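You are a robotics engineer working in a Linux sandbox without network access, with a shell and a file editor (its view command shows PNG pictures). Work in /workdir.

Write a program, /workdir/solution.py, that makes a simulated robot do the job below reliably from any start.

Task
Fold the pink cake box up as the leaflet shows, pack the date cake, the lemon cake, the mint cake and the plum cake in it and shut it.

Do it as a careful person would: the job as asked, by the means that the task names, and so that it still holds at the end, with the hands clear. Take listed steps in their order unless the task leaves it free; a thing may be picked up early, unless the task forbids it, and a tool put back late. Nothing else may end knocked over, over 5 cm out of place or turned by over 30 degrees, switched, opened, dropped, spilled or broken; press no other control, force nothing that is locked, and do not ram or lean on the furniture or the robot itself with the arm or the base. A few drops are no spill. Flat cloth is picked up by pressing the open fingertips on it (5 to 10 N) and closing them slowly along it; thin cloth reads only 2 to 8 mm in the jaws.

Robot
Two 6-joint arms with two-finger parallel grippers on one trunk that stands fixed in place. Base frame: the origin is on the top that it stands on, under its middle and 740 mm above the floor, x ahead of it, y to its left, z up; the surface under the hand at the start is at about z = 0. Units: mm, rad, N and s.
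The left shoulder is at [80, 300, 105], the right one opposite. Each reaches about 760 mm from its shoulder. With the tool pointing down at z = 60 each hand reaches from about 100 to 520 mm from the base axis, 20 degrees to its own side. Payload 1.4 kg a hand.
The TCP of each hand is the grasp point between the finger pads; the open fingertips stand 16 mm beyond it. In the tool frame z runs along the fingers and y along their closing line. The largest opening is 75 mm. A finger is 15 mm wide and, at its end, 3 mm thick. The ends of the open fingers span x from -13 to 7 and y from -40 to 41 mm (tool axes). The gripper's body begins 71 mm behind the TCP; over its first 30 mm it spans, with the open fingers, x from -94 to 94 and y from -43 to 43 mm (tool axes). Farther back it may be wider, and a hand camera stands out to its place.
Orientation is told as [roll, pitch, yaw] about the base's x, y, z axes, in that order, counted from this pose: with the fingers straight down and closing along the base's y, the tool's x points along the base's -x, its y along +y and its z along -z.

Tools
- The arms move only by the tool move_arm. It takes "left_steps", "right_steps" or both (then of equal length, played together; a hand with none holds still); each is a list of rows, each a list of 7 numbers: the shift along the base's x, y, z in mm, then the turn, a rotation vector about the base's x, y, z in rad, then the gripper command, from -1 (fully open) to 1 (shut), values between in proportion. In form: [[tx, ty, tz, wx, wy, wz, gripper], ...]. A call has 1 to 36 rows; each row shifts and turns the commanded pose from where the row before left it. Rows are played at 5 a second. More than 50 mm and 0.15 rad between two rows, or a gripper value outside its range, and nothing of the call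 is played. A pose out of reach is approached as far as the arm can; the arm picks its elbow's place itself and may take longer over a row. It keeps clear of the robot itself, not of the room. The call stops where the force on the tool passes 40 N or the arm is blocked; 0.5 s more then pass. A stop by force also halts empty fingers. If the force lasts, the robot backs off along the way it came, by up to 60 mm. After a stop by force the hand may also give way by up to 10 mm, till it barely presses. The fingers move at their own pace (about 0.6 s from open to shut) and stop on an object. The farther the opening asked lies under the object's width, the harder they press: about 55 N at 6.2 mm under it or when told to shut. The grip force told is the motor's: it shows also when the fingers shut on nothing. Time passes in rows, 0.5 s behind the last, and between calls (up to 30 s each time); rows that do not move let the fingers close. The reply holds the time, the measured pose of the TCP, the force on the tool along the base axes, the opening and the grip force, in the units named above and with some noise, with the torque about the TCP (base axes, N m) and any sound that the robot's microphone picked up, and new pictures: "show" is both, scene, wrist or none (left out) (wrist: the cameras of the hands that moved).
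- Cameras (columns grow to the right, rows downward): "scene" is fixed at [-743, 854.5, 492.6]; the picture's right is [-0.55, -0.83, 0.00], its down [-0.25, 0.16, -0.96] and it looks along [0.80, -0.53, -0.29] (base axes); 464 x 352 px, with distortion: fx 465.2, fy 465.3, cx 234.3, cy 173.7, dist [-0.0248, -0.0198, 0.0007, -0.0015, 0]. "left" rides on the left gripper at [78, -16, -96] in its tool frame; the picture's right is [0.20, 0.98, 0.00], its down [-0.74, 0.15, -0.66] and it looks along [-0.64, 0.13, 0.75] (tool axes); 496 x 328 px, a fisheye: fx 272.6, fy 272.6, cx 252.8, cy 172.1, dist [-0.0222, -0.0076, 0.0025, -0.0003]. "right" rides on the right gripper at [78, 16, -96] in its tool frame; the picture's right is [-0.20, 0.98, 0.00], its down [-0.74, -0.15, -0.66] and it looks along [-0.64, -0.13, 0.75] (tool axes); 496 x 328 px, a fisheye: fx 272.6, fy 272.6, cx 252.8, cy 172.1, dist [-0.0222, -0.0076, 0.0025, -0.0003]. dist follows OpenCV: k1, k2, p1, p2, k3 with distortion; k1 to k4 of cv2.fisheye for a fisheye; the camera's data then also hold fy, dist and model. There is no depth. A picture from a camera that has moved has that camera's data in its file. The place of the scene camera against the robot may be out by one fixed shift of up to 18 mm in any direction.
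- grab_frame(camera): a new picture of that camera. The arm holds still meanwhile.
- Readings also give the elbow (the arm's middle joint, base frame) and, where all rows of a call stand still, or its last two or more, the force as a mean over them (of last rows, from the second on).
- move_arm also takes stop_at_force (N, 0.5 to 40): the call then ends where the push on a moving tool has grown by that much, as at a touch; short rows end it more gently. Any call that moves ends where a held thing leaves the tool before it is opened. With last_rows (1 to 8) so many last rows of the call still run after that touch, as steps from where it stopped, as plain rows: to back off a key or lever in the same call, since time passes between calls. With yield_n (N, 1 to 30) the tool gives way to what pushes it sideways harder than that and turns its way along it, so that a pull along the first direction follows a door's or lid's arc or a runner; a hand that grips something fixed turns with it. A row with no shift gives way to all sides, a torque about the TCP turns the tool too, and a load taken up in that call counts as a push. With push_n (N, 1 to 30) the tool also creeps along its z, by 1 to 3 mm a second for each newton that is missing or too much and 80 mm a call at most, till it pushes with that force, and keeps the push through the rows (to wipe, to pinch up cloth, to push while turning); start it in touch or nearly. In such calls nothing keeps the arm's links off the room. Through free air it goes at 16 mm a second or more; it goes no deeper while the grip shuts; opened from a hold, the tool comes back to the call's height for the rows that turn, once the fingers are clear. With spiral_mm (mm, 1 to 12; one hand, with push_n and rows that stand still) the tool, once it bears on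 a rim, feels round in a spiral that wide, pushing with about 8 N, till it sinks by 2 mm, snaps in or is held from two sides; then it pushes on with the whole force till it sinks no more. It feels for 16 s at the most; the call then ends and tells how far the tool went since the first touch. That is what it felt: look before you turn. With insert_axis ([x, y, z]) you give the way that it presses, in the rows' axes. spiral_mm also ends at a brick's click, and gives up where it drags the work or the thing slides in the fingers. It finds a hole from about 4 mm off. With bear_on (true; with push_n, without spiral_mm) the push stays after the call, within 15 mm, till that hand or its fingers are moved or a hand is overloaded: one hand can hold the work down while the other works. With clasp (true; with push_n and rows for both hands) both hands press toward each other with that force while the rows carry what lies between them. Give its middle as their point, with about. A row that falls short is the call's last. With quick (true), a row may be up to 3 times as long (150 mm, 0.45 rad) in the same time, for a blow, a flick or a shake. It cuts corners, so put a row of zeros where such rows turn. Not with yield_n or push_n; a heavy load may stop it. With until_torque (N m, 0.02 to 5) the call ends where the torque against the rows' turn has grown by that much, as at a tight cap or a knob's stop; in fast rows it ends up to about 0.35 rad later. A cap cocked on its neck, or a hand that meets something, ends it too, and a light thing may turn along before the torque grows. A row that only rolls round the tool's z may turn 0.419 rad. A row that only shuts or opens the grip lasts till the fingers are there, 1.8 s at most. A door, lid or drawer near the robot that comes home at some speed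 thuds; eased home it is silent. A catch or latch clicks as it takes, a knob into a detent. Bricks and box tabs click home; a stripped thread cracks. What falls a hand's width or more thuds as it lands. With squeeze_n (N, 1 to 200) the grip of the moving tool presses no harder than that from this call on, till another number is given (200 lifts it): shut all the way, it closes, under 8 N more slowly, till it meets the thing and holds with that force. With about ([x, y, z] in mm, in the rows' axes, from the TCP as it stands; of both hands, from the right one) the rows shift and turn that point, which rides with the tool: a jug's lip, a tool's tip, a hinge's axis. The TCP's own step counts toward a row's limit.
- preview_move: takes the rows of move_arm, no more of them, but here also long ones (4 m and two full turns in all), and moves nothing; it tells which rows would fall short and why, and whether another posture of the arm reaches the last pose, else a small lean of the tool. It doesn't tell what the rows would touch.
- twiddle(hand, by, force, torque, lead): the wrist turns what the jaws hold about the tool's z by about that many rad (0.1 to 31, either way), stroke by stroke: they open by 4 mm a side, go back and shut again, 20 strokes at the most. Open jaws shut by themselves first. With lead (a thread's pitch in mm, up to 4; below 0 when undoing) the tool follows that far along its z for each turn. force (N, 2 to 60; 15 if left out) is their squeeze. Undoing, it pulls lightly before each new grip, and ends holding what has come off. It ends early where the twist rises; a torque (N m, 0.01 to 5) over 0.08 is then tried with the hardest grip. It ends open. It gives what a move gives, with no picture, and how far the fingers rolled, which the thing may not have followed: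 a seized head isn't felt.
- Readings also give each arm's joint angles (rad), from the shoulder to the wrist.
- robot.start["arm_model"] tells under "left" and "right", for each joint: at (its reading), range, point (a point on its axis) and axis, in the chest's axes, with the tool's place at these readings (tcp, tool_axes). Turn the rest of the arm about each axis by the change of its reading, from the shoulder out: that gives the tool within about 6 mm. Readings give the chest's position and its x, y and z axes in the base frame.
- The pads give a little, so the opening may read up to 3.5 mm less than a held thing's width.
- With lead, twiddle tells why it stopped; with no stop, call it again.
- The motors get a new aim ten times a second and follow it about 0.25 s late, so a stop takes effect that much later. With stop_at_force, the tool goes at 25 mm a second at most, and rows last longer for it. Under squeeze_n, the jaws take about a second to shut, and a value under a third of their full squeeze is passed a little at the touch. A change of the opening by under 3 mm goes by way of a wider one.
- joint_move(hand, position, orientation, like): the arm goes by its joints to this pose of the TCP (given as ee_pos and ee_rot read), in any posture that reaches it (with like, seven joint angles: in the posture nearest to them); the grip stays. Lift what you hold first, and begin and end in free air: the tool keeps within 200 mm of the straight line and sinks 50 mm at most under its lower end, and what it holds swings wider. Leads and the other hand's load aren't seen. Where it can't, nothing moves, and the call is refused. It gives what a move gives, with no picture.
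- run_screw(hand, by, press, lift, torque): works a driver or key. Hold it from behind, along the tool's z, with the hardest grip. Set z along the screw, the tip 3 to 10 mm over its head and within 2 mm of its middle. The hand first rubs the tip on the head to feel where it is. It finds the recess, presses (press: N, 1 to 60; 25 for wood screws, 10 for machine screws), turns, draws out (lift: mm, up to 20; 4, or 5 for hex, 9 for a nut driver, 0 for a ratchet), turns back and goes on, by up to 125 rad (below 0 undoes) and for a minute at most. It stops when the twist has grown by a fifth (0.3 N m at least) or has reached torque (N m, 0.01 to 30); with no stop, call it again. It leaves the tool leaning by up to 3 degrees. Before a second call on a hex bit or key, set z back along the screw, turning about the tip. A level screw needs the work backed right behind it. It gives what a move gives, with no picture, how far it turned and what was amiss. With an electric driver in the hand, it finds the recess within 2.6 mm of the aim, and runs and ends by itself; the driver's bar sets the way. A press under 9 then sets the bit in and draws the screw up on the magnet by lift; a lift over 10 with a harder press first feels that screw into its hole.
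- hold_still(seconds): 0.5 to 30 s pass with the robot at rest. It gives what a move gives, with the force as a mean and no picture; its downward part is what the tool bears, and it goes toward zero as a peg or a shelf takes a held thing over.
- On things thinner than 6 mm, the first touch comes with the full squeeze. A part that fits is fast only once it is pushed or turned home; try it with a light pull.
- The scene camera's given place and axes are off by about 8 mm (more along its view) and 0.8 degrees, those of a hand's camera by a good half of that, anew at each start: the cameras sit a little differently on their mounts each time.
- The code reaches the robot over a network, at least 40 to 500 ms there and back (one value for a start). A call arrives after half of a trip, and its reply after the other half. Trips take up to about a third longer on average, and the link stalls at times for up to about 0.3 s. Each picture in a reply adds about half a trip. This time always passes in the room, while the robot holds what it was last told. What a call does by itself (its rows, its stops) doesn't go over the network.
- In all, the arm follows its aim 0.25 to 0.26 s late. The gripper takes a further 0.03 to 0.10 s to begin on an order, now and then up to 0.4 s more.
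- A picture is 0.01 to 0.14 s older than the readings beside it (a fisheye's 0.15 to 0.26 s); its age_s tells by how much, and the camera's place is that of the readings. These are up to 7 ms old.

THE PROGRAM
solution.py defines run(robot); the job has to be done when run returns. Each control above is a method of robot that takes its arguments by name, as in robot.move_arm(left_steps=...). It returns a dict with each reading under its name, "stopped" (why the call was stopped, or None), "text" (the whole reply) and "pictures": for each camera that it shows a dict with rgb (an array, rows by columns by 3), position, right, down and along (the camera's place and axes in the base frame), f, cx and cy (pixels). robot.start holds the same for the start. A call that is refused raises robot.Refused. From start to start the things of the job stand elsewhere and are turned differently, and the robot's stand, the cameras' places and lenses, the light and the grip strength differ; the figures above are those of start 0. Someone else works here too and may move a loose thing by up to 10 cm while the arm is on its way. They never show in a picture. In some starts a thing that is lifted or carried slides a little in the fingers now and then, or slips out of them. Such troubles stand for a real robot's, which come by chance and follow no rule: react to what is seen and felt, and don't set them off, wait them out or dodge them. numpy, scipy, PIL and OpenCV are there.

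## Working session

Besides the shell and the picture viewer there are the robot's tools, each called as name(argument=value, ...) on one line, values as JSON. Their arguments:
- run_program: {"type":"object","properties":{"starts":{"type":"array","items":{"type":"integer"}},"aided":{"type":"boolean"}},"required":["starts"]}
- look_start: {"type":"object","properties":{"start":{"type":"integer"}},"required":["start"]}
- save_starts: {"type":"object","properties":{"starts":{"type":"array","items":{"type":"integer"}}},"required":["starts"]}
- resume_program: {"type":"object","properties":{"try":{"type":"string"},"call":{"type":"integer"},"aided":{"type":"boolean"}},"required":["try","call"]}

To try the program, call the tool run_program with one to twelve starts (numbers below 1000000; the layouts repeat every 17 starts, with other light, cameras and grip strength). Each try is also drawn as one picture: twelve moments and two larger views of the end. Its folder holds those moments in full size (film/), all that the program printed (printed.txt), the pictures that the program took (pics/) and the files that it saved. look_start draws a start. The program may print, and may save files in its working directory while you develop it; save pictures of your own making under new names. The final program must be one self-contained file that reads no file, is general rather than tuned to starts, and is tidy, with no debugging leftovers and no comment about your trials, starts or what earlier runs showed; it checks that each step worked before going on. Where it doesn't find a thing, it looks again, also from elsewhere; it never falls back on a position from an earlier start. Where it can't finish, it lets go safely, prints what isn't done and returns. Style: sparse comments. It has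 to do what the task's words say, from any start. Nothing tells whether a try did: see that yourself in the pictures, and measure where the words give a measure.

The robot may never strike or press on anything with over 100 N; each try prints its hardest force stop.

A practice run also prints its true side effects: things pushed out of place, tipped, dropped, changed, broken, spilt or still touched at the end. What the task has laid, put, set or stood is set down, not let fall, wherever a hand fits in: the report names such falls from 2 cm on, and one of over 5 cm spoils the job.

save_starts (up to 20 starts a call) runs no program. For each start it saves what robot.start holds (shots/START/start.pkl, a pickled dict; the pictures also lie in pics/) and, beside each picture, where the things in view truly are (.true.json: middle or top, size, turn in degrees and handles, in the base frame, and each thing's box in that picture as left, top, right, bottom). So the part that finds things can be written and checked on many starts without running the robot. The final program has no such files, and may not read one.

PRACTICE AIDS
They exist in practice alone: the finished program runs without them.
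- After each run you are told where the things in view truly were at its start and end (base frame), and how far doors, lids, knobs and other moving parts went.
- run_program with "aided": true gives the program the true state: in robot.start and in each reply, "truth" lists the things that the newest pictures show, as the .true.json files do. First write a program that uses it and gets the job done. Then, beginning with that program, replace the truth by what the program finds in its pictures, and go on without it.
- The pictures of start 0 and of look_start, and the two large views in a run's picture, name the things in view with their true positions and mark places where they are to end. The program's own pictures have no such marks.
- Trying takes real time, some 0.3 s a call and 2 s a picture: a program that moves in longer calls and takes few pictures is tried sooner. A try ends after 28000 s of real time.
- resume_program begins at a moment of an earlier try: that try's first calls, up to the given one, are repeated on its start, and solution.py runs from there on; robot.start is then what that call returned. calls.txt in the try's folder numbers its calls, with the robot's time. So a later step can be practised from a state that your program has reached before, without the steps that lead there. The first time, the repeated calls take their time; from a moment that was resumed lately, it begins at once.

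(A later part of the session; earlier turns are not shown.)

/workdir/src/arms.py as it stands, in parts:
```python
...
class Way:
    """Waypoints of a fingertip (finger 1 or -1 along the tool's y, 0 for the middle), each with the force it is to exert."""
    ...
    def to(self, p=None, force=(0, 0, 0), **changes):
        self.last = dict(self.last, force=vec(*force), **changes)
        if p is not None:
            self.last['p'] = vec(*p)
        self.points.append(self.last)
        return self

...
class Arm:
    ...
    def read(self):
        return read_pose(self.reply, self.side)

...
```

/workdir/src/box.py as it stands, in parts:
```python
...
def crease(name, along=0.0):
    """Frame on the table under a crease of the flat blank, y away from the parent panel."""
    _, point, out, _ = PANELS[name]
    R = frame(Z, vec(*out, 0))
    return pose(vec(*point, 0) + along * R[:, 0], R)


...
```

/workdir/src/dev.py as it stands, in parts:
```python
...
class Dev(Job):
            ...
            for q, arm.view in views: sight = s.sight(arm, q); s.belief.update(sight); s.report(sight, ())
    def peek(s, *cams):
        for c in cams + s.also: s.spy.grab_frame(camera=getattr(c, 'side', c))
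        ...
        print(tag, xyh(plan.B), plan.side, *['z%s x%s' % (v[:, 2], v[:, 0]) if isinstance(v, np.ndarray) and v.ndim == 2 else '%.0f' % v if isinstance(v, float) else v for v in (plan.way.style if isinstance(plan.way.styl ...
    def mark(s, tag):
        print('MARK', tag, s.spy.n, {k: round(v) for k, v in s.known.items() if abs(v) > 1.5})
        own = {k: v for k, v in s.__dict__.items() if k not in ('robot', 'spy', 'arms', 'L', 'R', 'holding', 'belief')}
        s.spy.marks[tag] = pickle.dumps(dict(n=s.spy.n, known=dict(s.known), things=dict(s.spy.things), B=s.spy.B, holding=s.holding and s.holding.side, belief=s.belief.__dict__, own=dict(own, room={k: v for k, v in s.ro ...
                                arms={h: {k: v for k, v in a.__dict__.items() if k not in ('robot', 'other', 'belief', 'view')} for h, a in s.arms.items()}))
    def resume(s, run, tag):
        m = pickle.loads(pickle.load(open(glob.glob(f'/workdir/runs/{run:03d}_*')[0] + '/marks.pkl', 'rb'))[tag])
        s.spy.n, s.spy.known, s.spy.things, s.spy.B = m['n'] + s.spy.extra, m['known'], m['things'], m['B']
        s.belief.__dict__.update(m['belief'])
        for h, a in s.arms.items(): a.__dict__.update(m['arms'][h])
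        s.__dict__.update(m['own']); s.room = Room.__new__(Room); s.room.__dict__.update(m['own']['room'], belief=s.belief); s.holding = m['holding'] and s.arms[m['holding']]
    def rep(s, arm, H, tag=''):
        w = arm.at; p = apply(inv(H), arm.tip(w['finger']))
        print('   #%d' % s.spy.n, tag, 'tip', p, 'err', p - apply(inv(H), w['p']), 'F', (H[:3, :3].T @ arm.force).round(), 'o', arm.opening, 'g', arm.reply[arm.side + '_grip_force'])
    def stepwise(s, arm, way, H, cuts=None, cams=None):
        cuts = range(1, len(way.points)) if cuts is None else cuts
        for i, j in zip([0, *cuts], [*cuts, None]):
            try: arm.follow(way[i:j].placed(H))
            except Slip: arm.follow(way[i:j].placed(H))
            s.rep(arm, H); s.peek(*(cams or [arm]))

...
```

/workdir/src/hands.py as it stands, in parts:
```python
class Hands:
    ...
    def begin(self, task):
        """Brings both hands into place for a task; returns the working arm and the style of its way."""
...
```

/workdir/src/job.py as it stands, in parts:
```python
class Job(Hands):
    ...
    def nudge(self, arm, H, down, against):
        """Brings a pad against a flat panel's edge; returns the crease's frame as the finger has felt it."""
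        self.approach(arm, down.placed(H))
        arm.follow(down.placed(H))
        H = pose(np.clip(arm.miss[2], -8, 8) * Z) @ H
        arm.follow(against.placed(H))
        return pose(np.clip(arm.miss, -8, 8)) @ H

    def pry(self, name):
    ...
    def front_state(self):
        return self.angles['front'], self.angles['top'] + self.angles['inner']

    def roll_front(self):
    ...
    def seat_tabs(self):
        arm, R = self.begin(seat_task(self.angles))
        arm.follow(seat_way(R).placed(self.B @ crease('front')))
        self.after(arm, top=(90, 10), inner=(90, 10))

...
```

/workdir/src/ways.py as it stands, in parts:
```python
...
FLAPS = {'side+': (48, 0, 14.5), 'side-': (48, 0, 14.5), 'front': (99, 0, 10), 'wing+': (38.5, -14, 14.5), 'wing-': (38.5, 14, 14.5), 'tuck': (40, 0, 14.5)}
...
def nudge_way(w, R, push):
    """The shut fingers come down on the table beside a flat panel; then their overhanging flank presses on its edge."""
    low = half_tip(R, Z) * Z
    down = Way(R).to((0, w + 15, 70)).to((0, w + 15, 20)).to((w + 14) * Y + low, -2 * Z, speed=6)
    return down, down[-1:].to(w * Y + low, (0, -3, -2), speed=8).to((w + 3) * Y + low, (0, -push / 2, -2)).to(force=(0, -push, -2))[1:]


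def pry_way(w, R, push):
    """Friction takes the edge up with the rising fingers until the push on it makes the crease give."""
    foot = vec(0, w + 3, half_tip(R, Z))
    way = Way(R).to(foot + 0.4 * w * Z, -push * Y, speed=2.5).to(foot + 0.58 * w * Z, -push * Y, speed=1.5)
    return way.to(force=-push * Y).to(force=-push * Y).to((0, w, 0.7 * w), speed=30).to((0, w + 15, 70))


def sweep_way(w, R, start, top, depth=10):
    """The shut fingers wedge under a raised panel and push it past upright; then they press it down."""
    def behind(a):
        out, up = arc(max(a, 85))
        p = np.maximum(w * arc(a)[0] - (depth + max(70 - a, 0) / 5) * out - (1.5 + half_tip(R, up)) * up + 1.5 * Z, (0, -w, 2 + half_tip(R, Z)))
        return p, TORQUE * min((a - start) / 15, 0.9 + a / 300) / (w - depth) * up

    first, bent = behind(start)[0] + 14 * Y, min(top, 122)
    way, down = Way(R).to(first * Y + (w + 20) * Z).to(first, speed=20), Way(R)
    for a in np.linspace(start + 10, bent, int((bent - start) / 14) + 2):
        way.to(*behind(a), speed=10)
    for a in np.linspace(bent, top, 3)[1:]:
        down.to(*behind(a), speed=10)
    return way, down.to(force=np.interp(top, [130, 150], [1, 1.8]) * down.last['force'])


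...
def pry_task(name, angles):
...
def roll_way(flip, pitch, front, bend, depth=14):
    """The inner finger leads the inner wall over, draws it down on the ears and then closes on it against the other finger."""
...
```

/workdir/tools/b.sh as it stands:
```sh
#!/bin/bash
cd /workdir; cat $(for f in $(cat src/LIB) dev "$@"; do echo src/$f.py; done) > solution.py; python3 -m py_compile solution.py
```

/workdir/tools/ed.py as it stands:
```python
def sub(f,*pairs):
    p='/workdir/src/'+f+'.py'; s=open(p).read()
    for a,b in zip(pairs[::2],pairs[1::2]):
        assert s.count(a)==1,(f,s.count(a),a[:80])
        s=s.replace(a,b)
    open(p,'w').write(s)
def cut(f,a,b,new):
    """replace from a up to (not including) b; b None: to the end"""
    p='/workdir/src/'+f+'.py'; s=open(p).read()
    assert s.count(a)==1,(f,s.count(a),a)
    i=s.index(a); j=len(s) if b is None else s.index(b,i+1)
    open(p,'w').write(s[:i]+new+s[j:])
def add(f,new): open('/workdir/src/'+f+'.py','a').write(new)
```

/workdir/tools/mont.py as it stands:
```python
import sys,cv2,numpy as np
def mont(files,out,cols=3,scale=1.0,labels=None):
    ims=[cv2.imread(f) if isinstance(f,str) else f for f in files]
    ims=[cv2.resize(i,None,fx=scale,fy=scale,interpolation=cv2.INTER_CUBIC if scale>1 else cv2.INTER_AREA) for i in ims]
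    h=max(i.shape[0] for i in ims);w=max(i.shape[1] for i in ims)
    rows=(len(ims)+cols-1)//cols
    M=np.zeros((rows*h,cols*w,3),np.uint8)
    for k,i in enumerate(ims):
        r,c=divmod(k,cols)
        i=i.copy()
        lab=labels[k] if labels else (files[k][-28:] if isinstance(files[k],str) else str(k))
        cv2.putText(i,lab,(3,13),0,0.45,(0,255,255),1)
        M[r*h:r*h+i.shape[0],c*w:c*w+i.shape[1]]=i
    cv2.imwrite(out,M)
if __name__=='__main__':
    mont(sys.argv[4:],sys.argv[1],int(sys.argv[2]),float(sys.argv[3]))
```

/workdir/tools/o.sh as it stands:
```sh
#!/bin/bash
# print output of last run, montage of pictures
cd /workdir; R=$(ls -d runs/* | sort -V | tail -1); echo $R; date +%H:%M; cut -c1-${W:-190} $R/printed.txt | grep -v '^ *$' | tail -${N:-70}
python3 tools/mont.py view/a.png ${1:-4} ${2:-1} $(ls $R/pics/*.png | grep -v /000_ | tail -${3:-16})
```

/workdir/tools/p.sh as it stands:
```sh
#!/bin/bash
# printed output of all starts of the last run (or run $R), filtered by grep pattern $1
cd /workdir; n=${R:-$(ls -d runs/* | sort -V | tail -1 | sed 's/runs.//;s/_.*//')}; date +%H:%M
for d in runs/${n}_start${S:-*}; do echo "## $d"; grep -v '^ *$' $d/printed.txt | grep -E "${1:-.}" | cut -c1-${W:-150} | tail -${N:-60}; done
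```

resume_program(try="081_start1", call=158, aided=true)

```text
start 1: the program ran to its end; ended at 493 s after 12 calls; force stops 0; side effects: cake box inner is still touched; cake box lid is still touched; picture: runs/082_start1/film.png
truly, at the start (base frame, mm): pink cake box middle [316.0, 192.0, 2.0], turned 103.0 degrees; date cake middle [674.0, 112.0, 20.0], turned 104.0 degrees; pink cake box inside top [314.0, 192.0, 3.0], turned 103.0 degrees; lemon cake middle [659.0, 201.0, 20.0], turned 100.0 degrees; mint cake middle [570.0, 185.0, 20.0], turned 104.0 degrees; plum cake middle [585.0, 97.0, 20.0], turned 92.0 degrees; pink cake box right front ear middle [402.0, 320.0, 2.0], turned to -0.0 degrees (shut 90.0, open 0.0); pink cake box front wall middle [424.0, 217.0, 2.0], turned to -0.0 degrees (shut 90.0, open 0.0); pink cake box wall top middle [451.0, 223.0, 2.0], turned to -0.0 degrees (shut 90.0, open 0.0); pink cake box inner wall middle [477.0, 230.0, 2.0], turned to 0.0 degrees (shut 90.0, open 0.0); pink cake box right side middle [292.0, 295.0, 2.0], turned to 0.0 degrees (shut 90.0, open 0.0); pink cake box left front ear middle [449.0, 115.0, 2.0], turned to -0.0 degrees (shut 90.0, open 0.0); pink cake box right back ear middle [185.0, 270.0, 2.0], turned to 0.0 degrees (shut 90.0, open 0.0); pink cake box left side middle [340.0, 89.0, 2.0], turned to 0.0 degrees (shut 90.0, open 0.0); cake box leaflet middle [601.0, -169.0, 133.0], turned 166.0 degrees; pink cake box back wall middle [208.0, 167.0, 2.0], turned to -0.0 degrees (shut 90.0, open 0.0)
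truly, at the end (base frame, mm): pink cake box middle [278.0, 180.0, 2.0], turned 131.0 degrees; date cake middle [674.0, 112.0, 20.0], turned 104.0 degrees; lemon cake middle [659.0, 201.0, 20.0], turned 100.0 degrees; mint cake middle [570.0, 185.0, 20.0], turned 104.0 degrees; plum cake middle [585.0, 97.0, 20.0], turned 92.0 degrees; pink cake box wall top middle [346.0, 239.0, 49.0], turned to 92.5 degrees (shut 90.0, open 0.0); pink cake box lid middle [115.0, 38.0, 1.0], turned to 0.1 degrees (shut 90.0, open 0.0); pink cake box inner wall middle [326.0, 222.0, 46.0], turned to 14.5 degrees (shut 90.0, open 0.0); pink cake box front wall middle [346.0, 240.0, 25.0], turned to 82.1 degrees (shut 90.0, open 0.0); pink cake box right front ear middle [305.0, 272.0, 25.0], turned to 96.1 degrees (shut 90.0, open 0.0); pink cake box left front ear middle [374.0, 195.0, 25.0], turned to 94.3 degrees (shut 90.0, open 0.0); pink cake box left lid wing middle [176.0, -36.0, 2.0], turned to 1.0 degrees (shut 90.0, open 0.0); pink cake box back wall middle [195.0, 108.0, 2.0], turned to -0.1 degrees (shut 90.0, open 0.0); pink cake box lid flap middle [39.0, -28.0, 2.0], turned to 0.3 degrees (shut 90.0, open 0.0); pink cake box right lid wing middle [50.0, 108.0, 2.0], turned to 0.1 degrees (shut 90.0, open 0.0); pink cake box right side middle [225.0, 241.0, 26.0], turned to 91.1 degrees (shut 90.0, open 0.0)
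truly, parts that move: pink cake box right front ear turns from 90 (shut) to 0 (open) degrees: -0 at the start, -0.2 to 151.4 on the way, 96.1 at the end; pink cake box front wall turns from 90 (shut) to 0 (open) degrees: -0 at the start, -0 to 82.2 on the way, 82.1 at the end; pink cake box wall top turns from 90 (shut) to 0 (open) degrees: -0 at the start, -1.3 to 92.5 on the way, 92.5 at the end; pink cake box inner wall turns from 90 (shut) to 0 (open) degrees: 0 at the start, -0.9 to 14.5 on the way, 14.5 at the end; pink cake box right side turns from 90 (shut) to 0 (open) degrees: 0 at the start, 0 to 91.1 on the way, 91.1 at the end; pink cake box left front ear turns from 90 (shut) to 0 (open) degrees: -0 at the start, -2.1 to 146.5 on the way, 94.3 at the end; pink cake box right back ear turns from 90 (shut) to 0 (open) degrees: 0 at the start, -0.3 to 163.3 on the way, 95.2 at the end; pink cake box left side turns from 90 (shut) to 0 (open) degrees: 0 at the start, 0 to 135.4 on the way, 79.8 at the end
```

```bash
cd /workdir && N=90 tools/p.sh
```

```text
03:08
## runs/082_start1
slide (281,179,41) left None 25 
   #163 see l 0.59 h4.1 (278,180,41) d(1,-3,-0.0)
   #165 see l 0.81 h0.2 (278,180,41) d(1,2,-0.0)
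plan (277,182,41) left 0 -15 24 hold [-199.   -15.8    3. ] [ 0.1  0.2 -1. ]
   #169 see l 0.69 h0.6 (278,180,41) d(1,5,-0.6)
MARK over 170 {'fear+': 88, 'front': 9, 'side+': 82, 'fear-': 85, 'bear+': 95, 'side-': 80, 'bear-': 88}
line 1678, in run
    try: main(d)
         ~~~~^^^
  File "solution.py", line 1685, in main
    d.roll_front(); d.mark('rolled')
    ~~~~~~~~~~~~^^
  File "solution.py", line 1562, in roll_front
    self.mark('over')
    ~~~~~~~~~^^^^^^^^
  File "solution.py", line 1652, in mark
    s.spy.marks[tag] = pickle.dumps(dict(n=s.spy.n, known=dict(s.known), things=dict(s.spy.things), B=s.spy.B, holding=s.holding and s.holding.side, b
                       ~~~~~~~~~~~~^^^^^^^^^^^^^^^^^^^^^^^^^^^^^^^^^^^^^^^^^^^^^^^^^^^^^^^^^^^^^^^^^^^^^^^^^^^^^^^^^^^^^^^^^^^^^^^^^^^^^^^^^^^^^^^^^^^
                            arms={h: {k: v for k, v in a.__dict__.items() if k not in ('robot', 'other', 'belief', 'view')} for h, a in s.arms.items()
                            ^^^^^^^^^^^^^^^^^^^^^^^^^^^^^^^^^^^^^^^^^^^^^^^^^^^^^^^^^^^^^^^^^^^^^^^^^^^^^^^^^^^^^^^^^^^^^^^^^^^^^^^^^^^^^^^^^^^^^^^^^^
_pickle.PicklingError: Can't pickle <class '<run_path>.Way'>: import of module '<run_path>' failed
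```

```bash
cd /workdir && python3 - <<'E'
exec(open('tools/ed.py').read())
sub('dev',"('robot', 'other', 'belief', 'view')","('robot', 'other', 'belief', 'view', 'rest')",
"    def peek(s, *cams):","""    def begin(s, task):
        if not s.__dict__.get('begun'):
            arm, style = Job.begin(s, task); s.begun = arm.side, style; s.mark(s.spy.n, True)
        (side, style), s.begun = s.begun, None
        return s.arms[side], style
    def peek(s, *cams):""",
"""    def mark(s, tag):
        print(""","""    def mark(s, tag, quiet=False):
        if not quiet: print(""")
sub('job',"        self.mark('over')\n","")
E
tools/b.sh t1
```

```text
(no output)
```

resume_program(try="081_start1", call=158, aided=true)

```text
start 1: the program ran to its end; ended at 524 s after 25 calls; force stops 0; side effects: cake box lid is still touched; picture: runs/083_start1/film.png
truly, at the start (base frame, mm): pink cake box middle [316.0, 192.0, 2.0], turned 103.0 degrees; date cake middle [674.0, 112.0, 20.0], turned 104.0 degrees; pink cake box inside top [314.0, 192.0, 3.0], turned 103.0 degrees; lemon cake middle [659.0, 201.0, 20.0], turned 100.0 degrees; mint cake middle [570.0, 185.0, 20.0], turned 104.0 degrees; plum cake middle [585.0, 97.0, 20.0], turned 92.0 degrees; pink cake box right front ear middle [402.0, 320.0, 2.0], turned to -0.0 degrees (shut 90.0, open 0.0); pink cake box front wall middle [424.0, 217.0, 2.0], turned to -0.0 degrees (shut 90.0, open 0.0); pink cake box wall top middle [451.0, 223.0, 2.0], turned to -0.0 degrees (shut 90.0, open 0.0); pink cake box inner wall middle [477.0, 230.0, 2.0], turned to 0.0 degrees (shut 90.0, open 0.0); pink cake box right side middle [292.0, 295.0, 2.0], turned to 0.0 degrees (shut 90.0, open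 0.0); pink cake box left front ear middle [449.0, 115.0, 2.0], turned to -0.0 degrees (shut 90.0, open 0.0); pink cake box right back ear middle [185.0, 270.0, 2.0], turned to 0.0 degrees (shut 90.0, open 0.0); pink cake box left side middle [340.0, 89.0, 2.0], turned to 0.0 degrees (shut 90.0, open 0.0); cake box leaflet middle [601.0, -169.0, 133.0], turned 166.0 degrees; pink cake box back wall middle [208.0, 167.0, 2.0], turned to -0.0 degrees (shut 90.0, open 0.0)
truly, at the end (base frame, mm): pink cake box middle [278.0, 180.0, 2.0], turned 132.0 degrees; date cake middle [674.0, 112.0, 20.0], turned 104.0 degrees; pink cake box inside top [277.0, 179.0, 3.0], turned 132.0 degrees; lemon cake middle [659.0, 201.0, 20.0], turned 100.0 degrees; mint cake middle [570.0, 185.0, 20.0], turned 104.0 degrees; plum cake middle [585.0, 97.0, 20.0], turned 92.0 degrees; pink cake box lid middle [116.0, 36.0, 1.0], turned to 0.1 degrees (shut 90.0, open 0.0); pink cake box left lid wing middle [178.0, -37.0, 2.0], turned to 0.9 degrees (shut 90.0, open 0.0); pink cake box back wall middle [195.0, 107.0, 2.0], turned to -0.1 degrees (shut 90.0, open 0.0); pink cake box lid flap middle [41.0, -31.0, 2.0], turned to 0.3 degrees (shut 90.0, open 0.0); pink cake box right lid wing middle [50.0, 106.0, 2.0], turned to 0.1 degrees (shut 90.0, open 0.0); pink cake box right front ear middle [304.0, 279.0, 30.0], turned to 85.3 degrees (shut 90.0, open 0.0); pink cake box left back ear middle [254.0, 80.0, 30.0], turned to 87.5 degrees (shut 90.0, open 0.0); pink cake box right back ear middle [179.0, 170.0, 29.0], turned to 95.2 degrees (shut 90.0, open 0.0); pink cake box inner wall middle [400.0, 289.0, 18.0], turned to 0.2 degrees (shut 90.0, open 0.0); pink cake box wall top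 middle [380.0, 271.0, 12.0], turned to 0.4 degrees (shut 90.0, open 0.0)
truly, parts that move: pink cake box right front ear turns from 90 (shut) to 0 (open) degrees: -0 at the start, -0 to 88.6 on the way, 85.3 at the end; pink cake box front wall turns from 90 (shut) to 0 (open) degrees: -0 at the start, -0 to 12 on the way, 11.9 at the end; pink cake box wall top turns from 90 (shut) to 0 (open) degrees: -0 at the start, -0 to 0.4 on the way, 0.4 at the end; pink cake box inner wall turns from 90 (shut) to 0 (open) degrees: 0 at the start, 0 to 0.3 on the way, 0.2 at the end; pink cake box right side turns from 90 (shut) to 0 (open) degrees: 0 at the start, 0 to 81.8 on the way, 81.4 at the end; pink cake box left front ear turns from 90 (shut) to 0 (open) degrees: -0 at the start, -0 to 85.2 on the way, 85.1 at the end; pink cake box right back ear turns from 90 (shut) to 0 (open) degrees: 0 at the start, 0 to 95.4 on the way, 95.2 at the end; pink cake box left side turns from 90 (shut) to 0 (open) degrees: 0 at the start, 0 to 79.8 on the way, 79.8 at the end
```

```bash
cd /workdir && N=90 tools/o.sh 3 1 3
```

```text
runs/083_start1
03:11
slide (281,179,41) left None 25 
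   #163 see l 0.53 h4.1 (278,180,42) d(1,-3,-1.0)
   #165 see l 0.82 h0.2 (278,180,42) d(-0,2,-0.5)
plan (277,181,41) left 0 -15 24 hold [-199.   -15.8    3. ] [ 0.1  0.2 -1. ]
   #169 see l 0.69 h0.6 (278,180,42) d(1,5,-1.3)
   #172 see l 0.65 h6.9 (278,180,42) d(1,3,-0.5) front 12(+81~1) top 0(+85~28) inner 0(+84~25)
   #174 see l 0.68 h6.3 (278,180,42) d(0,2,-0.6) front 12(+81~1) top 0(+78~22) inner 0(+84~25)?
   #176 see l 0.73 h4.2 (278,180,42) d(0,2,-0.6) front 12(+81~1) top 0(+89~16)? inner 0(+93~17)?
   #178 see l 0.54 h16.2 (278,180,42) d(0,2,-0.6) front 12(+81~9) top 0(+89~18) inner 0(+93~19)
   #180 see l 0.63 h3.8 (278,180,42) d(-2,2,-0.6) front 12(+80~1) top 0(+99~15) inner 0(+89~15)
   #182 see l 0.66 h3.6 (278,180,42) d(-2,2,-0.7) front 12(+80~1) top 0(+97~14) inner 0(+90~15)
Traceback (most recent call last):
  File "solution.py", line 1682, in run
    try: main(d)
         ~~~~^^^
  File "solution.py", line 1689, in main
    d.roll_front(); d.mark('rolled')
    ~~~~~~~~~~~~^^
  File "solution.py", line 1563, in roll_front
    self.after(arm, front=(88, 6), top=(80, 25), inner=(85, 25))
    ~~~~~~~~~~^^^^^^^^^^^^^^^^^^^^^^^^^^^^^^^^^^^^^^^^^^^^^^^^^^
  File "solution.py", line 1494, in after
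    return self.see(arm, *[name for name in expected if expected[name][1] > 8])
           ~~~~~~~~^^^^^^^^^^^^^^^^^^^^^^^^^^^^^^^^^^^^^^^^^^^^^^^^^^^^^^^^^^^^
  File "solution.py", line 1369, in see
    raise Trouble('the box is not seen plainly')
<run_path>.Trouble: the box is not seen plainly
```

```bash
cd /workdir && cat > src/t1.py <<'E'

def main(d):
    d.resume(81, 'bear-')
    w, middle, _ = FLAPS['front']
    arm, (R, push) = d.begin(pry_task('front', d.angles))
    H = d.nudge(arm, d.B @ crease('front'), *nudge_way(w, R, push))
    d.rep(arm, H)
    way = Way(R)
    for z in 8, 16, 24, 32, 40, 48, 56, 64, 72: way.to((0, w + 3, z), -push * Y, speed=2.5)
    d.stepwise(arm, way, H)
E
tools/b.sh t1
```

```text
(no output)
```

resume_program(try="081_start1", call=140, aided=true)

```text
start 1: the program ran to its end; ended at 432 s after 26 calls; force stops 0; side effects: cake box is still touched; cake box inner is still touched; picture: runs/084_start1/film.png
truly, at the start (base frame, mm): pink cake box middle [316.0, 192.0, 2.0], turned 103.0 degrees; date cake middle [674.0, 112.0, 20.0], turned 104.0 degrees; pink cake box inside top [314.0, 192.0, 3.0], turned 103.0 degrees; lemon cake middle [659.0, 201.0, 20.0], turned 100.0 degrees; mint cake middle [570.0, 185.0, 20.0], turned 104.0 degrees; plum cake middle [585.0, 97.0, 20.0], turned 92.0 degrees; pink cake box right front ear middle [402.0, 320.0, 2.0], turned to -0.0 degrees (shut 90.0, open 0.0); pink cake box front wall middle [424.0, 217.0, 2.0], turned to -0.0 degrees (shut 90.0, open 0.0); pink cake box wall top middle [451.0, 223.0, 2.0], turned to -0.0 degrees (shut 90.0, open 0.0); pink cake box inner wall middle [477.0, 230.0, 2.0], turned to 0.0 degrees (shut 90.0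, open 0.0); pink cake box right side middle [292.0, 295.0, 2.0], turned to 0.0 degrees (shut 90.0, open 0.0); pink cake box left front ear middle [449.0, 115.0, 2.0], turned to -0.0 degrees (shut 90.0, open 0.0); pink cake box right back ear middle [185.0, 270.0, 2.0], turned to 0.0 degrees (shut 90.0, open 0.0); pink cake box left side middle [340.0, 89.0, 2.0], turned to 0.0 degrees (shut 90.0, open 0.0); cake box leaflet middle [601.0, -169.0, 133.0], turned 166.0 degrees; pink cake box back wall middle [208.0, 167.0, 2.0], turned to -0.0 degrees (shut 90.0, open 0.0)
truly, at the end (base frame, mm): pink cake box middle [338.0, 162.0, 2.0], turned 130.0 degrees; date cake middle [674.0, 112.0, 20.0], turned 104.0 degrees; pink cake box inside top [337.0, 160.0, 3.0], turned 130.0 degrees; lemon cake middle [659.0, 201.0, 20.0], turned 100.0 degrees; mint cake middle [570.0, 185.0, 20.0], turned 104.0 degrees; plum cake middle [585.0, 97.0, 20.0], turned 92.0 degrees; pink cake box inner wall middle [448.0, 254.0, 54.0], turned to 11.2 degrees (shut 90.0, open 0.0); pink cake box wall top middle [437.0, 245.0, 31.0], turned to 12.4 degrees (shut 90.0, open 0.0); pink cake box right back ear middle [239.0, 154.0, 29.0], turned to 95.4 degrees (shut 90.0, open 0.0); pink cake box left back ear middle [312.0, 62.0, 30.0], turned to 87.6 degrees (shut 90.0, open 0.0); pink cake box back wall middle [254.0, 90.0, 2.0], turned to 0.1 degrees (shut 90.0, open 0.0); pink cake box right side middle [283.0, 226.0, 25.0], turned to 81.8 degrees (shut 90.0, open 0.0); pink cake box front wall middle [420.0, 230.0, 15.0], turned to 34.3 degrees (shut 90.0, open 0.0); pink cake box left side middle [394.0, 96.0, 25.0], turned to 79.7 degrees (shut 90.0, open 0.0); pink cake box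 right front ear middle [366.0, 258.0, 29.0], turned to 88.6 degrees (shut 90.0, open 0.0); pink cake box left front ear middle [440.0, 173.0, 30.0], turned to 85.2 degrees (shut 90.0, open 0.0)
truly, parts that move: pink cake box right front ear turns from 90 (shut) to 0 (open) degrees: -0 at the start, -0.2 to 151.4 on the way, 88.6 at the end; pink cake box front wall turns from 90 (shut) to 0 (open) degrees: -0 at the start, -0 to 34.3 on the way, 34.3 at the end; pink cake box wall top turns from 90 (shut) to 0 (open) degrees: -0 at the start, -0 to 13.2 on the way, 12.4 at the end; pink cake box inner wall turns from 90 (shut) to 0 (open) degrees: 0 at the start, 0 to 11.9 on the way, 11.2 at the end; pink cake box right side turns from 90 (shut) to 0 (open) degrees: 0 at the start, 0 to 84.8 on the way, 81.8 at the end; pink cake box left front ear turns from 90 (shut) to 0 (open) degrees: -0 at the start, -2.1 to 146.5 on the way, 85.2 at the end; pink cake box right back ear turns from 90 (shut) to 0 (open) degrees: 0 at the start, -0.3 to 163.3 on the way, 95.4 at the end; pink cake box left side turns from 90 (shut) to 0 (open) degrees: 0 at the start, 0 to 135.4 on the way, 79.7 at the end
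```

```bash
cd /workdir && N=90 tools/o.sh 3 1 9
```

```text
runs/084_start1
03:17
plan (334,163,40) left z[ 0.   0.1 -1. ] x[-1.  0.  0.] 10 25 hold [-18.5  -0.    3. ] [ 0.2  0.4 -0.9]
   #146 see l 0.77 h0.3 (338,161,40) d(0,5,-0.4)
   #148  tip [  0.  102.    0.2] err [0.8 3.5 0.9] F [-0. -9. -3.] o 0.0 g 25.9
   #149  tip [ -0.3 100.6   6.5] err [-0.3 -1.4 -1.5] F [-0. -7. -0.] o 0.0 g 25.9
   #150 truth inner:3, top:3, front:1
   #151  tip [-0.4 99.2 13.3] err [-0.4 -2.8 -2.7] F [-1. -8.  0.] o 0.0 g 25.7
   #152 truth inner:5, top:5, front:3
   #153  tip [-0.6 97.5 21.3] err [-0.6 -4.5 -2.7] F [-1. -7.  0.] o 0.0 g 25.8
   #154 truth inner:6, top:7, front:6
   #155  tip [-0.8 94.5 29.3] err [-0.8 -7.5 -2.7] F [-0. -6.  0.] o 0.0 g 25.3
   #156 truth inner:8, top:9, front:9
   #157  tip [-0.7 90.4 38. ] err [ -0.7 -11.6  -2. ] F [-1. -6. -0.] o 0.0 g 25.7
   #158 truth inner:11, top:12, front:12
   #159  tip [-0.5 86.6 45. ] err [ -0.5 -15.4  -3. ] F [-1. -6. -1.] o 0.0 g 26.2
   #160 truth inner:12, top:13, front:16
   #161  tip [-0.6 82.1 52.2] err [ -0.6 -19.9  -3.8] F [-1. -3. -0.] o 0.0 g 26.2
   #162 truth front:21
   #163  tip [-1.6 74.6 62.3] err [ -1.6 -27.4  -1.7] F [ 0. -3. -1.] o 0.0 g 26.1
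   #164 truth box (338,162,40), front:28
   #165  tip [-5.4 67.5 69.5] err [ -5.4 -34.5  -2.5] F [ 1. -2. -0.] o 0.0 g 26.1
   #166 truth front:34
```

```bash
cd /workdir && python3 - <<'E'
exec(open('tools/ed.py').read())
cut('ways',"    way = Way(R).to(foot + 0.4 * w * Z","\n\ndef sweep_way","""    if w > 60:
        way = Way(R).to(foot + 0.7 * w * Z, -push * Y, speed=3).to((0, 0.4 * w, 0.7 * w), -3 * Y, speed=10).to(force=-3 * Y)
    else:
        way = Way(R).to(foot + 0.4 * w * Z, -push * Y, speed=2.5).to(foot + 0.58 * w * Z, -push * Y, speed=1.5).to(force=-push * Y).to(force=-push * Y)
    return way.to((0, w, 0.7 * w), speed=30).to((0, w + 15, 70))
""")
open('src/t1.py','w').write('''
def main(d):
    d.resume(84, 146)
    d.pry('front'); d.mark('lifted')
    d.roll_front(); d.mark('rolled')
    d.seat_tabs(); d.mark('seated')
''')
E
tools/b.sh t1
```

```text
(no output)
```

resume_program(try="084_start1", call=146, aided=true)

```text
start 1: the program ran to its end; ended at 512 s after 33 calls; force stops 0; side effects: cake box lid is still touched; picture: runs/085_start1/film.png
truly, at the start (base frame, mm): pink cake box middle [316.0, 192.0, 2.0], turned 103.0 degrees; date cake middle [674.0, 112.0, 20.0], turned 104.0 degrees; pink cake box inside top [314.0, 192.0, 3.0], turned 103.0 degrees; lemon cake middle [659.0, 201.0, 20.0], turned 100.0 degrees; mint cake middle [570.0, 185.0, 20.0], turned 104.0 degrees; plum cake middle [585.0, 97.0, 20.0], turned 92.0 degrees; pink cake box right front ear middle [402.0, 320.0, 2.0], turned to -0.0 degrees (shut 90.0, open 0.0); pink cake box front wall middle [424.0, 217.0, 2.0], turned to -0.0 degrees (shut 90.0, open 0.0); pink cake box wall top middle [451.0, 223.0, 2.0], turned to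 -0.0 degrees (shut 90.0, open 0.0); pink cake box inner wall middle [477.0, 230.0, 2.0], turned to 0.0 degrees (shut 90.0, open 0.0); pink cake box right side middle [292.0, 295.0, 2.0], turned to 0.0 degrees (shut 90.0, open 0.0); pink cake box left front ear middle [449.0, 115.0, 2.0], turned to -0.0 degrees (shut 90.0, open 0.0); pink cake box right back ear middle [185.0, 270.0, 2.0], turned to 0.0 degrees (shut 90.0, open 0.0); pink cake box left side middle [340.0, 89.0, 2.0], turned to 0.0 degrees (shut 90.0, open 0.0); cake box leaflet middle [601.0, -169.0, 133.0], turned 166.0 degrees; pink cake box back wall middle [208.0, 167.0, 2.0], turned to -0.0 degrees (shut 90.0, open 0.0)
truly, at the end (base frame, mm): pink cake box middle [315.0, 148.0, 2.0], turned 130.0 degrees; date cake middle [674.0, 112.0, 20.0], turned 104.0 degrees; pink cake box inside top [314.0, 147.0, 3.0], turned 130.0 degrees; lemon cake middle [659.0, 201.0, 20.0], turned 100.0 degrees; mint cake middle [570.0, 185.0, 20.0], turned 104.0 degrees; plum cake middle [585.0, 97.0, 20.0], turned 92.0 degrees; pink cake box lid flap middle [72.0, -55.0, 2.0], turned to 0.3 degrees (shut 90.0, open 0.0); pink cake box lid middle [149.0, 10.0, 1.0], turned to 0.0 degrees (shut 90.0, open 0.0); pink cake box right front ear middle [338.0, 252.0, 36.0], turned to 88.9 degrees (shut 90.0, open 0.0); pink cake box inner wall middle [413.0, 229.0, 69.0], turned to 0.6 degrees (shut 90.0, open 0.0); pink cake box left lid wing middle [208.0, -66.0, 2.0], turned to 1.0 degrees (shut 90.0, open 0.0); pink cake box wall top middle [403.0, 221.0, 45.0], turned to 6.3 degrees (shut 90.0, open 0.0); pink cake box front wall middle [392.0, 212.0, 22.0], turned to 56.8 degrees (shut 90.0, open 0.0); pink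 cake box right lid wing middle [86.0, 81.0, 2.0], turned to 0.1 degrees (shut 90.0, open 0.0); pink cake box right side middle [257.0, 218.0, 24.0], turned to 65.6 degrees (shut 90.0, open 0.0); pink cake box left front ear middle [423.0, 152.0, 36.0], turned to 86.1 degrees (shut 90.0, open 0.0)
truly, parts that move: pink cake box right front ear turns from 90 (shut) to 0 (open) degrees: -0 at the start, -0 to 123.2 on the way, 88.9 at the end; pink cake box front wall turns from 90 (shut) to 0 (open) degrees: -0 at the start, -0 to 100.6 on the way, 56.8 at the end; pink cake box wall top turns from 90 (shut) to 0 (open) degrees: -0 at the start, -0.2 to 18.6 on the way, 6.3 at the end; pink cake box inner wall turns from 90 (shut) to 0 (open) degrees: 0 at the start, 0 to 9.2 on the way, 0.6 at the end; pink cake box right side turns from 90 (shut) to 0 (open) degrees: 0 at the start, 0 to 82 on the way, 65.6 at the end; pink cake box left front ear turns from 90 (shut) to 0 (open) degrees: -0 at the start, -0 to 122 on the way, 86.1 at the end; pink cake box right back ear turns from 90 (shut) to 0 (open) degrees: 0 at the start, 0 to 95.4 on the way, 95 at the end; pink cake box left side turns from 90 (shut) to 0 (open) degrees: 0 at the start, 0 to 79.8 on the way, 65.5 at the end
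```

```bash
cd /workdir && N=90 tools/o.sh 3 1 6
```

```text
runs/085_start1
03:21
   #150 see l 0.72 h0.9 (338,162,40) d(2,6,-1.1) front 13(-2~2) top -0(-1~4)
   #154 see l 0.74 h0.7 (339,162,40) d(2,7,-1.0) front 20(-2~2) top 1(+2~3)
MARK lifted 154 {'fear+': 89, 'front': 20, 'side+': 82, 'fear-': 85, 'bear+': 95, 'side-': 80, 'bear-': 88}
slide (317,150,39) left None 25 
   #159 see l 0.48 h4.1 (317,147,39) d(2,2,-0.1)
   #161 see l 0.83 h0.2 (317,147,39) d(-1,-1,0.1)
plan (317,146,39) left 0 -30 23 hold [-267.   -15.8    3. ] [ 0.1  0.2 -1. ]
   #165 see l 0.76 h0.6 (317,147,39) d(0,3,-0.2)
   #168 see l 0.31 h6.2 (314,144,39) d(5,4,-0.2) top 8(+72~25) inner 2(+83~25) lid 7(-7~0) side+ 66(+17~2) fear- 93(-8~2)
   #170 see l 0.32 h6.3 (314,144,39) d(5,4,-0.2) front 82(+6~7) top 7(+73~25) inner 1(+84~25) lid 8(-7~0) side+ 66(+17~4)
   #172 see l 0.23 h15.5 (316,145,39) d(2,4,-0.2) top 8(+72~26) inner 2(+83~26) side+ 66(+17~7) fear- 92(-7~7)
   #174 see l 0.50 h21.2 (316,147,39) d(1,3,-0.2) front 101(-13~13) top 19(+61~27) inner 9(+76~27) side+ 66(+17~11) fear+ 123(-32~12) side- 66(+16~11) fear- 122(-36~11)
   #176 see l 0.59 h26.3 (315,148,40) d(1,1,-1.2) front 57(+31~17) top 6(+74~30) inner 1(+84~30) side+ 66(+18~17)
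   #178 see l 0.68 h3.9 (315,148,40) d(0,6,0.0) front 57(+29~1) top 6(+73~15) inner 1(+90~16)
Traceback (most recent call last):
  File "solution.py", line 1685, in run
    try: main(d)
         ~~~~^^^
  File "solution.py", line 1693, in main
    d.roll_front(); d.mark('rolled')
    ~~~~~~~~~~~~^^
  File "solution.py", line 1566, in roll_front
    self.after(arm, front=(88, 6), top=(80, 25), inner=(85, 25))
    ~~~~~~~~~~^^^^^^^^^^^^^^^^^^^^^^^^^^^^^^^^^^^^^^^^^^^^^^^^^^
  File "solution.py", line 1497, in after
    return self.see(arm, *[name for name in expected if expected[name][1] > 8])
           ~~~~~~~~^^^^^^^^^^^^^^^^^^^^^^^^^^^^^^^^^^^^^^^^^^^^^^^^^^^^^^^^^^^^
  File "solution.py", line 1372, in see
    raise Trouble('the box is not seen plainly')
<run_path>.Trouble: the box is not seen plainly
```

```bash
cd /workdir && ls runs/085_start1/pics runs/085_start1/film | head -50; sed -n 163,170p runs/085_start1/calls.txt; python3 tools/mont.py view/a.png 3 1 $(ls runs/085_start1/pics/*.png | tail -7 | head -6)
```

```text
runs/085_start1/film:
00_395s.png
01_395s.png
02_422s.png
03_422s.png
04_445s.png
05_445s.png
06_474s.png
07_474s.png
08_499s.png
09_499s.png
10_512s.png
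11_512s.png

runs/085_start1/pics:
187_left.json
187_left.png
192_left.json
192_left.png
196_left.json
196_left.png
202_left.json
202_left.png
204_left.json
204_left.png
208_left.json
208_left.png
212_left.json
212_left.png
214_left.json
214_left.png
216_left.json
216_left.png
218_left.json
218_left.png
220_left.json
220_left.png
223_left.json
223_left.png
163 462.7 s move_arm
164 466.5 s move_arm
165 467.2 s grab_frame
166 474.0 s move_arm
167 480.9 s move_arm
168 481.7 s grab_frame
169 484.7 s move_arm
170 485.4 s grab_frame
```

View /workdir/view/a.png

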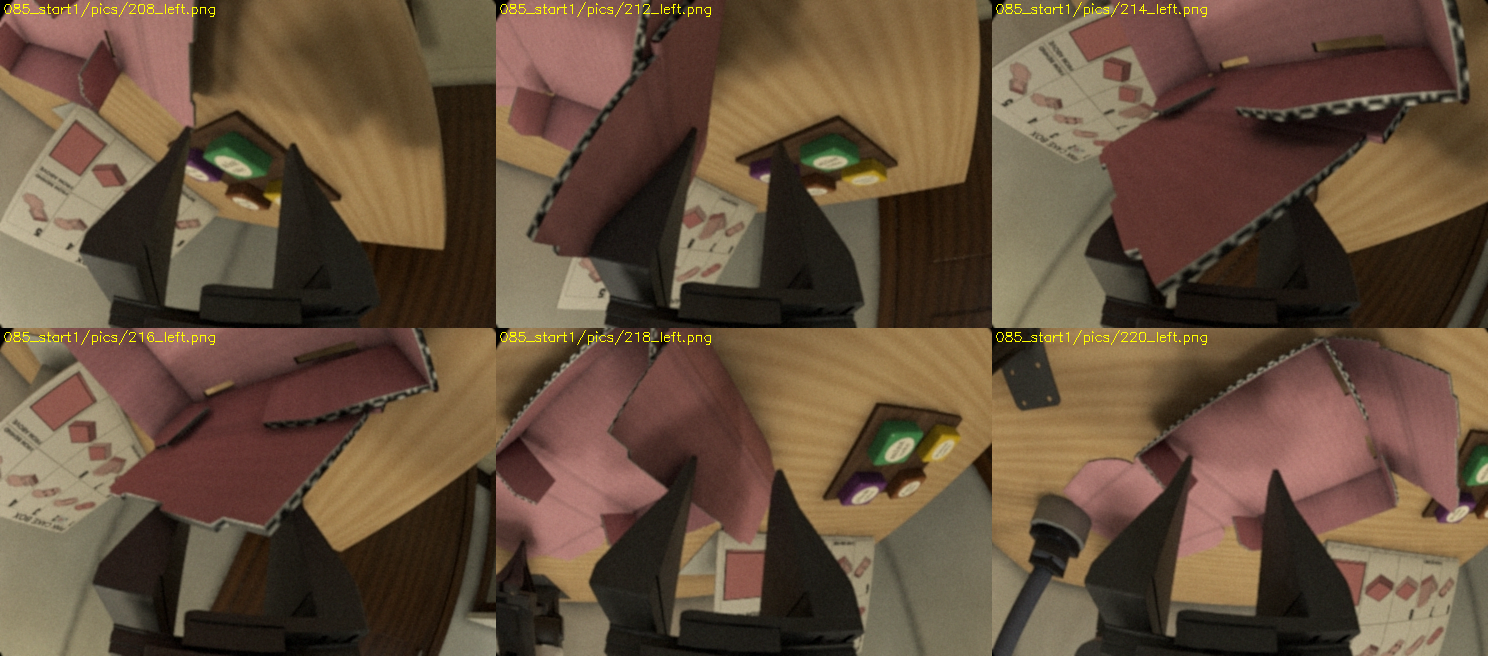

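```bash
cd /workdir && grep -n -A14 "def lift_way\|def crimp_way" old_ways_078.py | cut -c1-200
```

```text
142:def lift_way(flip, pitch, push=9.0):
143-    """The outer finger's pad takes the inner wall's edge up and raises the front wall by it."""
144-    way, low = Way(lean(7, flip, pitch), 60, 1 - 2 * flip), corner_drop(pitch) * Z
145-    for a, b in (3, 4), (6, 9), (9, 14), (13, 20), (19, 23), (26, 24), (35, 24), (45, 22), (60, 20), (75, 18), (88, 18):
146-        edge = front_edge(a, b) - 1.5 * Z
147-        out = unit(edge)
148-        way.to(edge + low, min(a / 15, 1) * TORQUE / 98 * np.cross(X, out) - np.interp(a, [13, 45, 70], [push, 3.5, 2]) * out, speed=8)
149-    return way.to(front_edge(55, 0) + vec(0, 10, 5), speed=10).to(front_edge(55, 0) + vec(0, 15, 45), speed=30)
150-
151-
152:def crimp_way(flip, pitch, front, bend, depth=24):
153-    """The jaws take the inner wall, draw the front wall upright by it, then bend it over, which breaks the crease between them."""
154-    def carry(way, steps):
155-        for a, tilt, push in steps:
156-            p = front_edge(a, 90 + tilt - a) - depth * arc(90 + tilt)[0] + corner_drop(pitch) * Z
157-            way.to(p, push * arc(a)[1], R=lean(-tilt, flip, pitch), shut=True, speed=12)
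158-        return way
159-
160-    low, finger = corner_drop(pitch) * Z - depth * Z, 1 - 2 * flip
161-    first, upright = np.maximum(front_edge(front, bend) + 12 * Y + low, 5), front + 0.7 * (88 - front - bend)
162-    way = Way(lean(0, flip, pitch), 60, finger).to(first + 50 * Z).to(first, speed=20)
163-    way.to(front_edge(upright, 88 - upright) + low, -2 * Y, speed=10).to(force=-2 * Y, opening=3)
164-    return (carry(way, [(upright, 0, 1)] * 3 + [(80, 8, 2), (95, 20, 3)]),
165-            carry(Way(None, 3, finger), [(75, 22, 0), (55, 26, -3), (38, 30, -5)]),
166-            carry(Way(None, 3, finger), [(48, 0, 0)]).to(finger=0, opening=50, shut=False).to().to(front_edge(48, 42) + 25 * Z, speed=25))
```

```bash
cd /workdir && cat > src/t1.py <<'E'

def main(d):
    d.resume(85, 165)
    arm, style = d.begin(None)
    H = d.B @ crease('front')
    way = roll_way(*style, *d.front_state())[:-8]
    n = len(way.points)
    for f in 2, 3, 4, 5, 6, 7: way.to((0, -16, 82), (0, -f, -f * 0.7))
    d.stepwise(arm, way, H, range(n - 1, len(way.points)))
E
tools/b.sh t1
```

```text
(no output)
```

resume_program(try="085_start1", call=165, aided=true)

```text
start 1: the program ran to its end; ended at 481 s after 16 calls; force stops 0; side effects: cake box inner is still touched; cake box lid is still touched; picture: runs/086_start1/film.png
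truly, at the start (base frame, mm): pink cake box middle [316.0, 192.0, 2.0], turned 103.0 degrees; date cake middle [674.0, 112.0, 20.0], turned 104.0 degrees; pink cake box inside top [314.0, 192.0, 3.0], turned 103.0 degrees; lemon cake middle [659.0, 201.0, 20.0], turned 100.0 degrees; mint cake middle [570.0, 185.0, 20.0], turned 104.0 degrees; plum cake middle [585.0, 97.0, 20.0], turned 92.0 degrees; pink cake box right front ear middle [402.0, 320.0, 2.0], turned to -0.0 degrees (shut 90.0, open 0.0); pink cake box front wall middle [424.0, 217.0, 2.0], turned to -0.0 degrees (shut 90.0, open 0.0); pink cake box wall top middle [451.0, 223.0, 2.0], turned to -0.0 degrees (shut 90.0, open 0.0); pink cake box inner wall middle [477.0, 230.0, 2.0], turned to 0.0 degrees (shut 90.0, open 0.0); pink cake box right side middle [292.0, 295.0, 2.0], turned to 0.0 degrees (shut 90.0, open 0.0); pink cake box left front ear middle [449.0, 115.0, 2.0], turned to -0.0 degrees (shut 90.0, open 0.0); pink cake box right back ear middle [185.0, 270.0, 2.0], turned to 0.0 degrees (shut 90.0, open 0.0); pink cake box left side middle [340.0, 89.0, 2.0], turned to 0.0 degrees (shut 90.0, open 0.0); cake box leaflet middle [601.0, -169.0, 133.0], turned 166.0 degrees; pink cake box back wall middle [208.0, 167.0, 2.0], turned to -0.0 degrees (shut 90.0, open 0.0)
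truly, at the end (base frame, mm): pink cake box middle [317.0, 147.0, 2.0], turned 129.0 degrees; date cake middle [674.0, 112.0, 20.0], turned 104.0 degrees; pink cake box inside top [315.0, 146.0, 3.0], turned 129.0 degrees; lemon cake middle [659.0, 201.0, 20.0], turned 100.0 degrees; mint cake middle [570.0, 185.0, 20.0], turned 104.0 degrees; plum cake middle [585.0, 97.0, 20.0], turned 92.0 degrees; pink cake box inner wall middle [366.0, 187.0, 74.0], turned to 11.9 degrees (shut 90.0, open 0.0); pink cake box wall top middle [379.0, 198.0, 53.0], turned to 23.6 degrees (shut 90.0, open 0.0); pink cake box lid flap middle [71.0, -55.0, 2.0], turned to 0.3 degrees (shut 90.0, open 0.0); pink cake box front wall middle [382.0, 200.0, 26.0], turned to 95.0 degrees (shut 90.0, open 0.0); pink cake box lid middle [149.0, 9.0, 1.0], turned to -0.0 degrees (shut 90.0, open 0.0); pink cake box right front ear middle [327.0, 237.0, 30.0], turned to 127.6 degrees (shut 90.0, open 0.0); pink cake box left lid wing middle [208.0, -66.0, 2.0], turned to 1.0 degrees (shut 90.0, open 0.0); pink cake box left front ear middle [409.0, 143.0, 31.0], turned to 117.4 degrees (shut 90.0, open 0.0); pink cake box right lid wing middle [86.0, 81.0, 2.0], turned to 0.1 degrees (shut 90.0, open 0.0); pink cake box right side middle [262.0, 213.0, 26.0], turned to 79.9 degrees (shut 90.0, open 0.0)
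truly, parts that move: pink cake box right front ear turns from 90 (shut) to 0 (open) degrees: -0 at the start, -0 to 127.6 on the way, 127.6 at the end; pink cake box front wall turns from 90 (shut) to 0 (open) degrees: -0 at the start, -0 to 95 on the way, 95 at the end; pink cake box wall top turns from 90 (shut) to 0 (open) degrees: -0 at the start, -0.2 to 23.6 on the way, 23.6 at the end; pink cake box inner wall turns from 90 (shut) to 0 (open) degrees: 0 at the start, 0 to 12.1 on the way, 11.9 at the end; pink cake box right side turns from 90 (shut) to 0 (open) degrees: 0 at the start, 0 to 82 on the way, 79.9 at the end; pink cake box left front ear turns from 90 (shut) to 0 (open) degrees: -0 at the start, -0 to 117.4 on the way, 117.4 at the end; pink cake box right back ear turns from 90 (shut) to 0 (open) degrees: 0 at the start, 0 to 95.4 on the way, 95.4 at the end; pink cake box left side turns from 90 (shut) to 0 (open) degrees: 0 at the start, 0 to 79.8 on the way, 79.6 at the end
```

```bash
cd /workdir && N=90 tools/p.sh
```

```text
03:24
## runs/086_start1
   #166  tip [ 4.   7.3 86. ] err [ 4.  -2.8 -1.3] F [-2. -4. -2.] o 50.3 g 0.0
   #167 truth inner:6, top:7, front:82, fear-:88
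   #168  tip [ 3.6 -6.9 85.4] err [ 3.6  2.6 -0.3] F [-1. -4. -2.] o 50.3 g 0.2
   #169 truth top:8, front:91, fear+:94, fear-:93
   #170  tip [  3.5 -12.8  83.6] err [3.5 3.2 1.6] F [ 0. -2. -2.] o 50.3 g 0.0
   #171 truth inner:10, top:12, front:92, fear+:106, fear-:102
   #172  tip [  3.  -13.8  83.8] err [3.  2.2 1.8] F [ 0. -3. -3.] o 50.3 g 0.2
   #173 truth fear+:109, fear-:104
   #174  tip [  3.  -16.4  82.6] err [ 3.  -0.4  0.6] F [-1. -2. -4.] o 50.3 g 0.0
   #175 truth inner:12, top:15, fear+:118, fear-:108
   #176  tip [  0.1 -19.7  78.9] err [ 0.1 -3.7 -3.1] F [-0. -2. -2.] o 50.2 g 0.1
   #177 truth top:21, fear+:124, fear-:111
   #178  tip [  0.1 -19.8  78.7] err [ 0.1 -3.8 -3.3] F [-2. -4. -1.] o 50.2 g 0.0
   #179 truth fear-:112
   #180  tip [  0.2 -21.3  78.2] err [ 0.2 -5.3 -3.8] F [-3. -5. -2.] o 50.2 g 0.0
   #181 truth top:24, fear+:127, fear-:117
```

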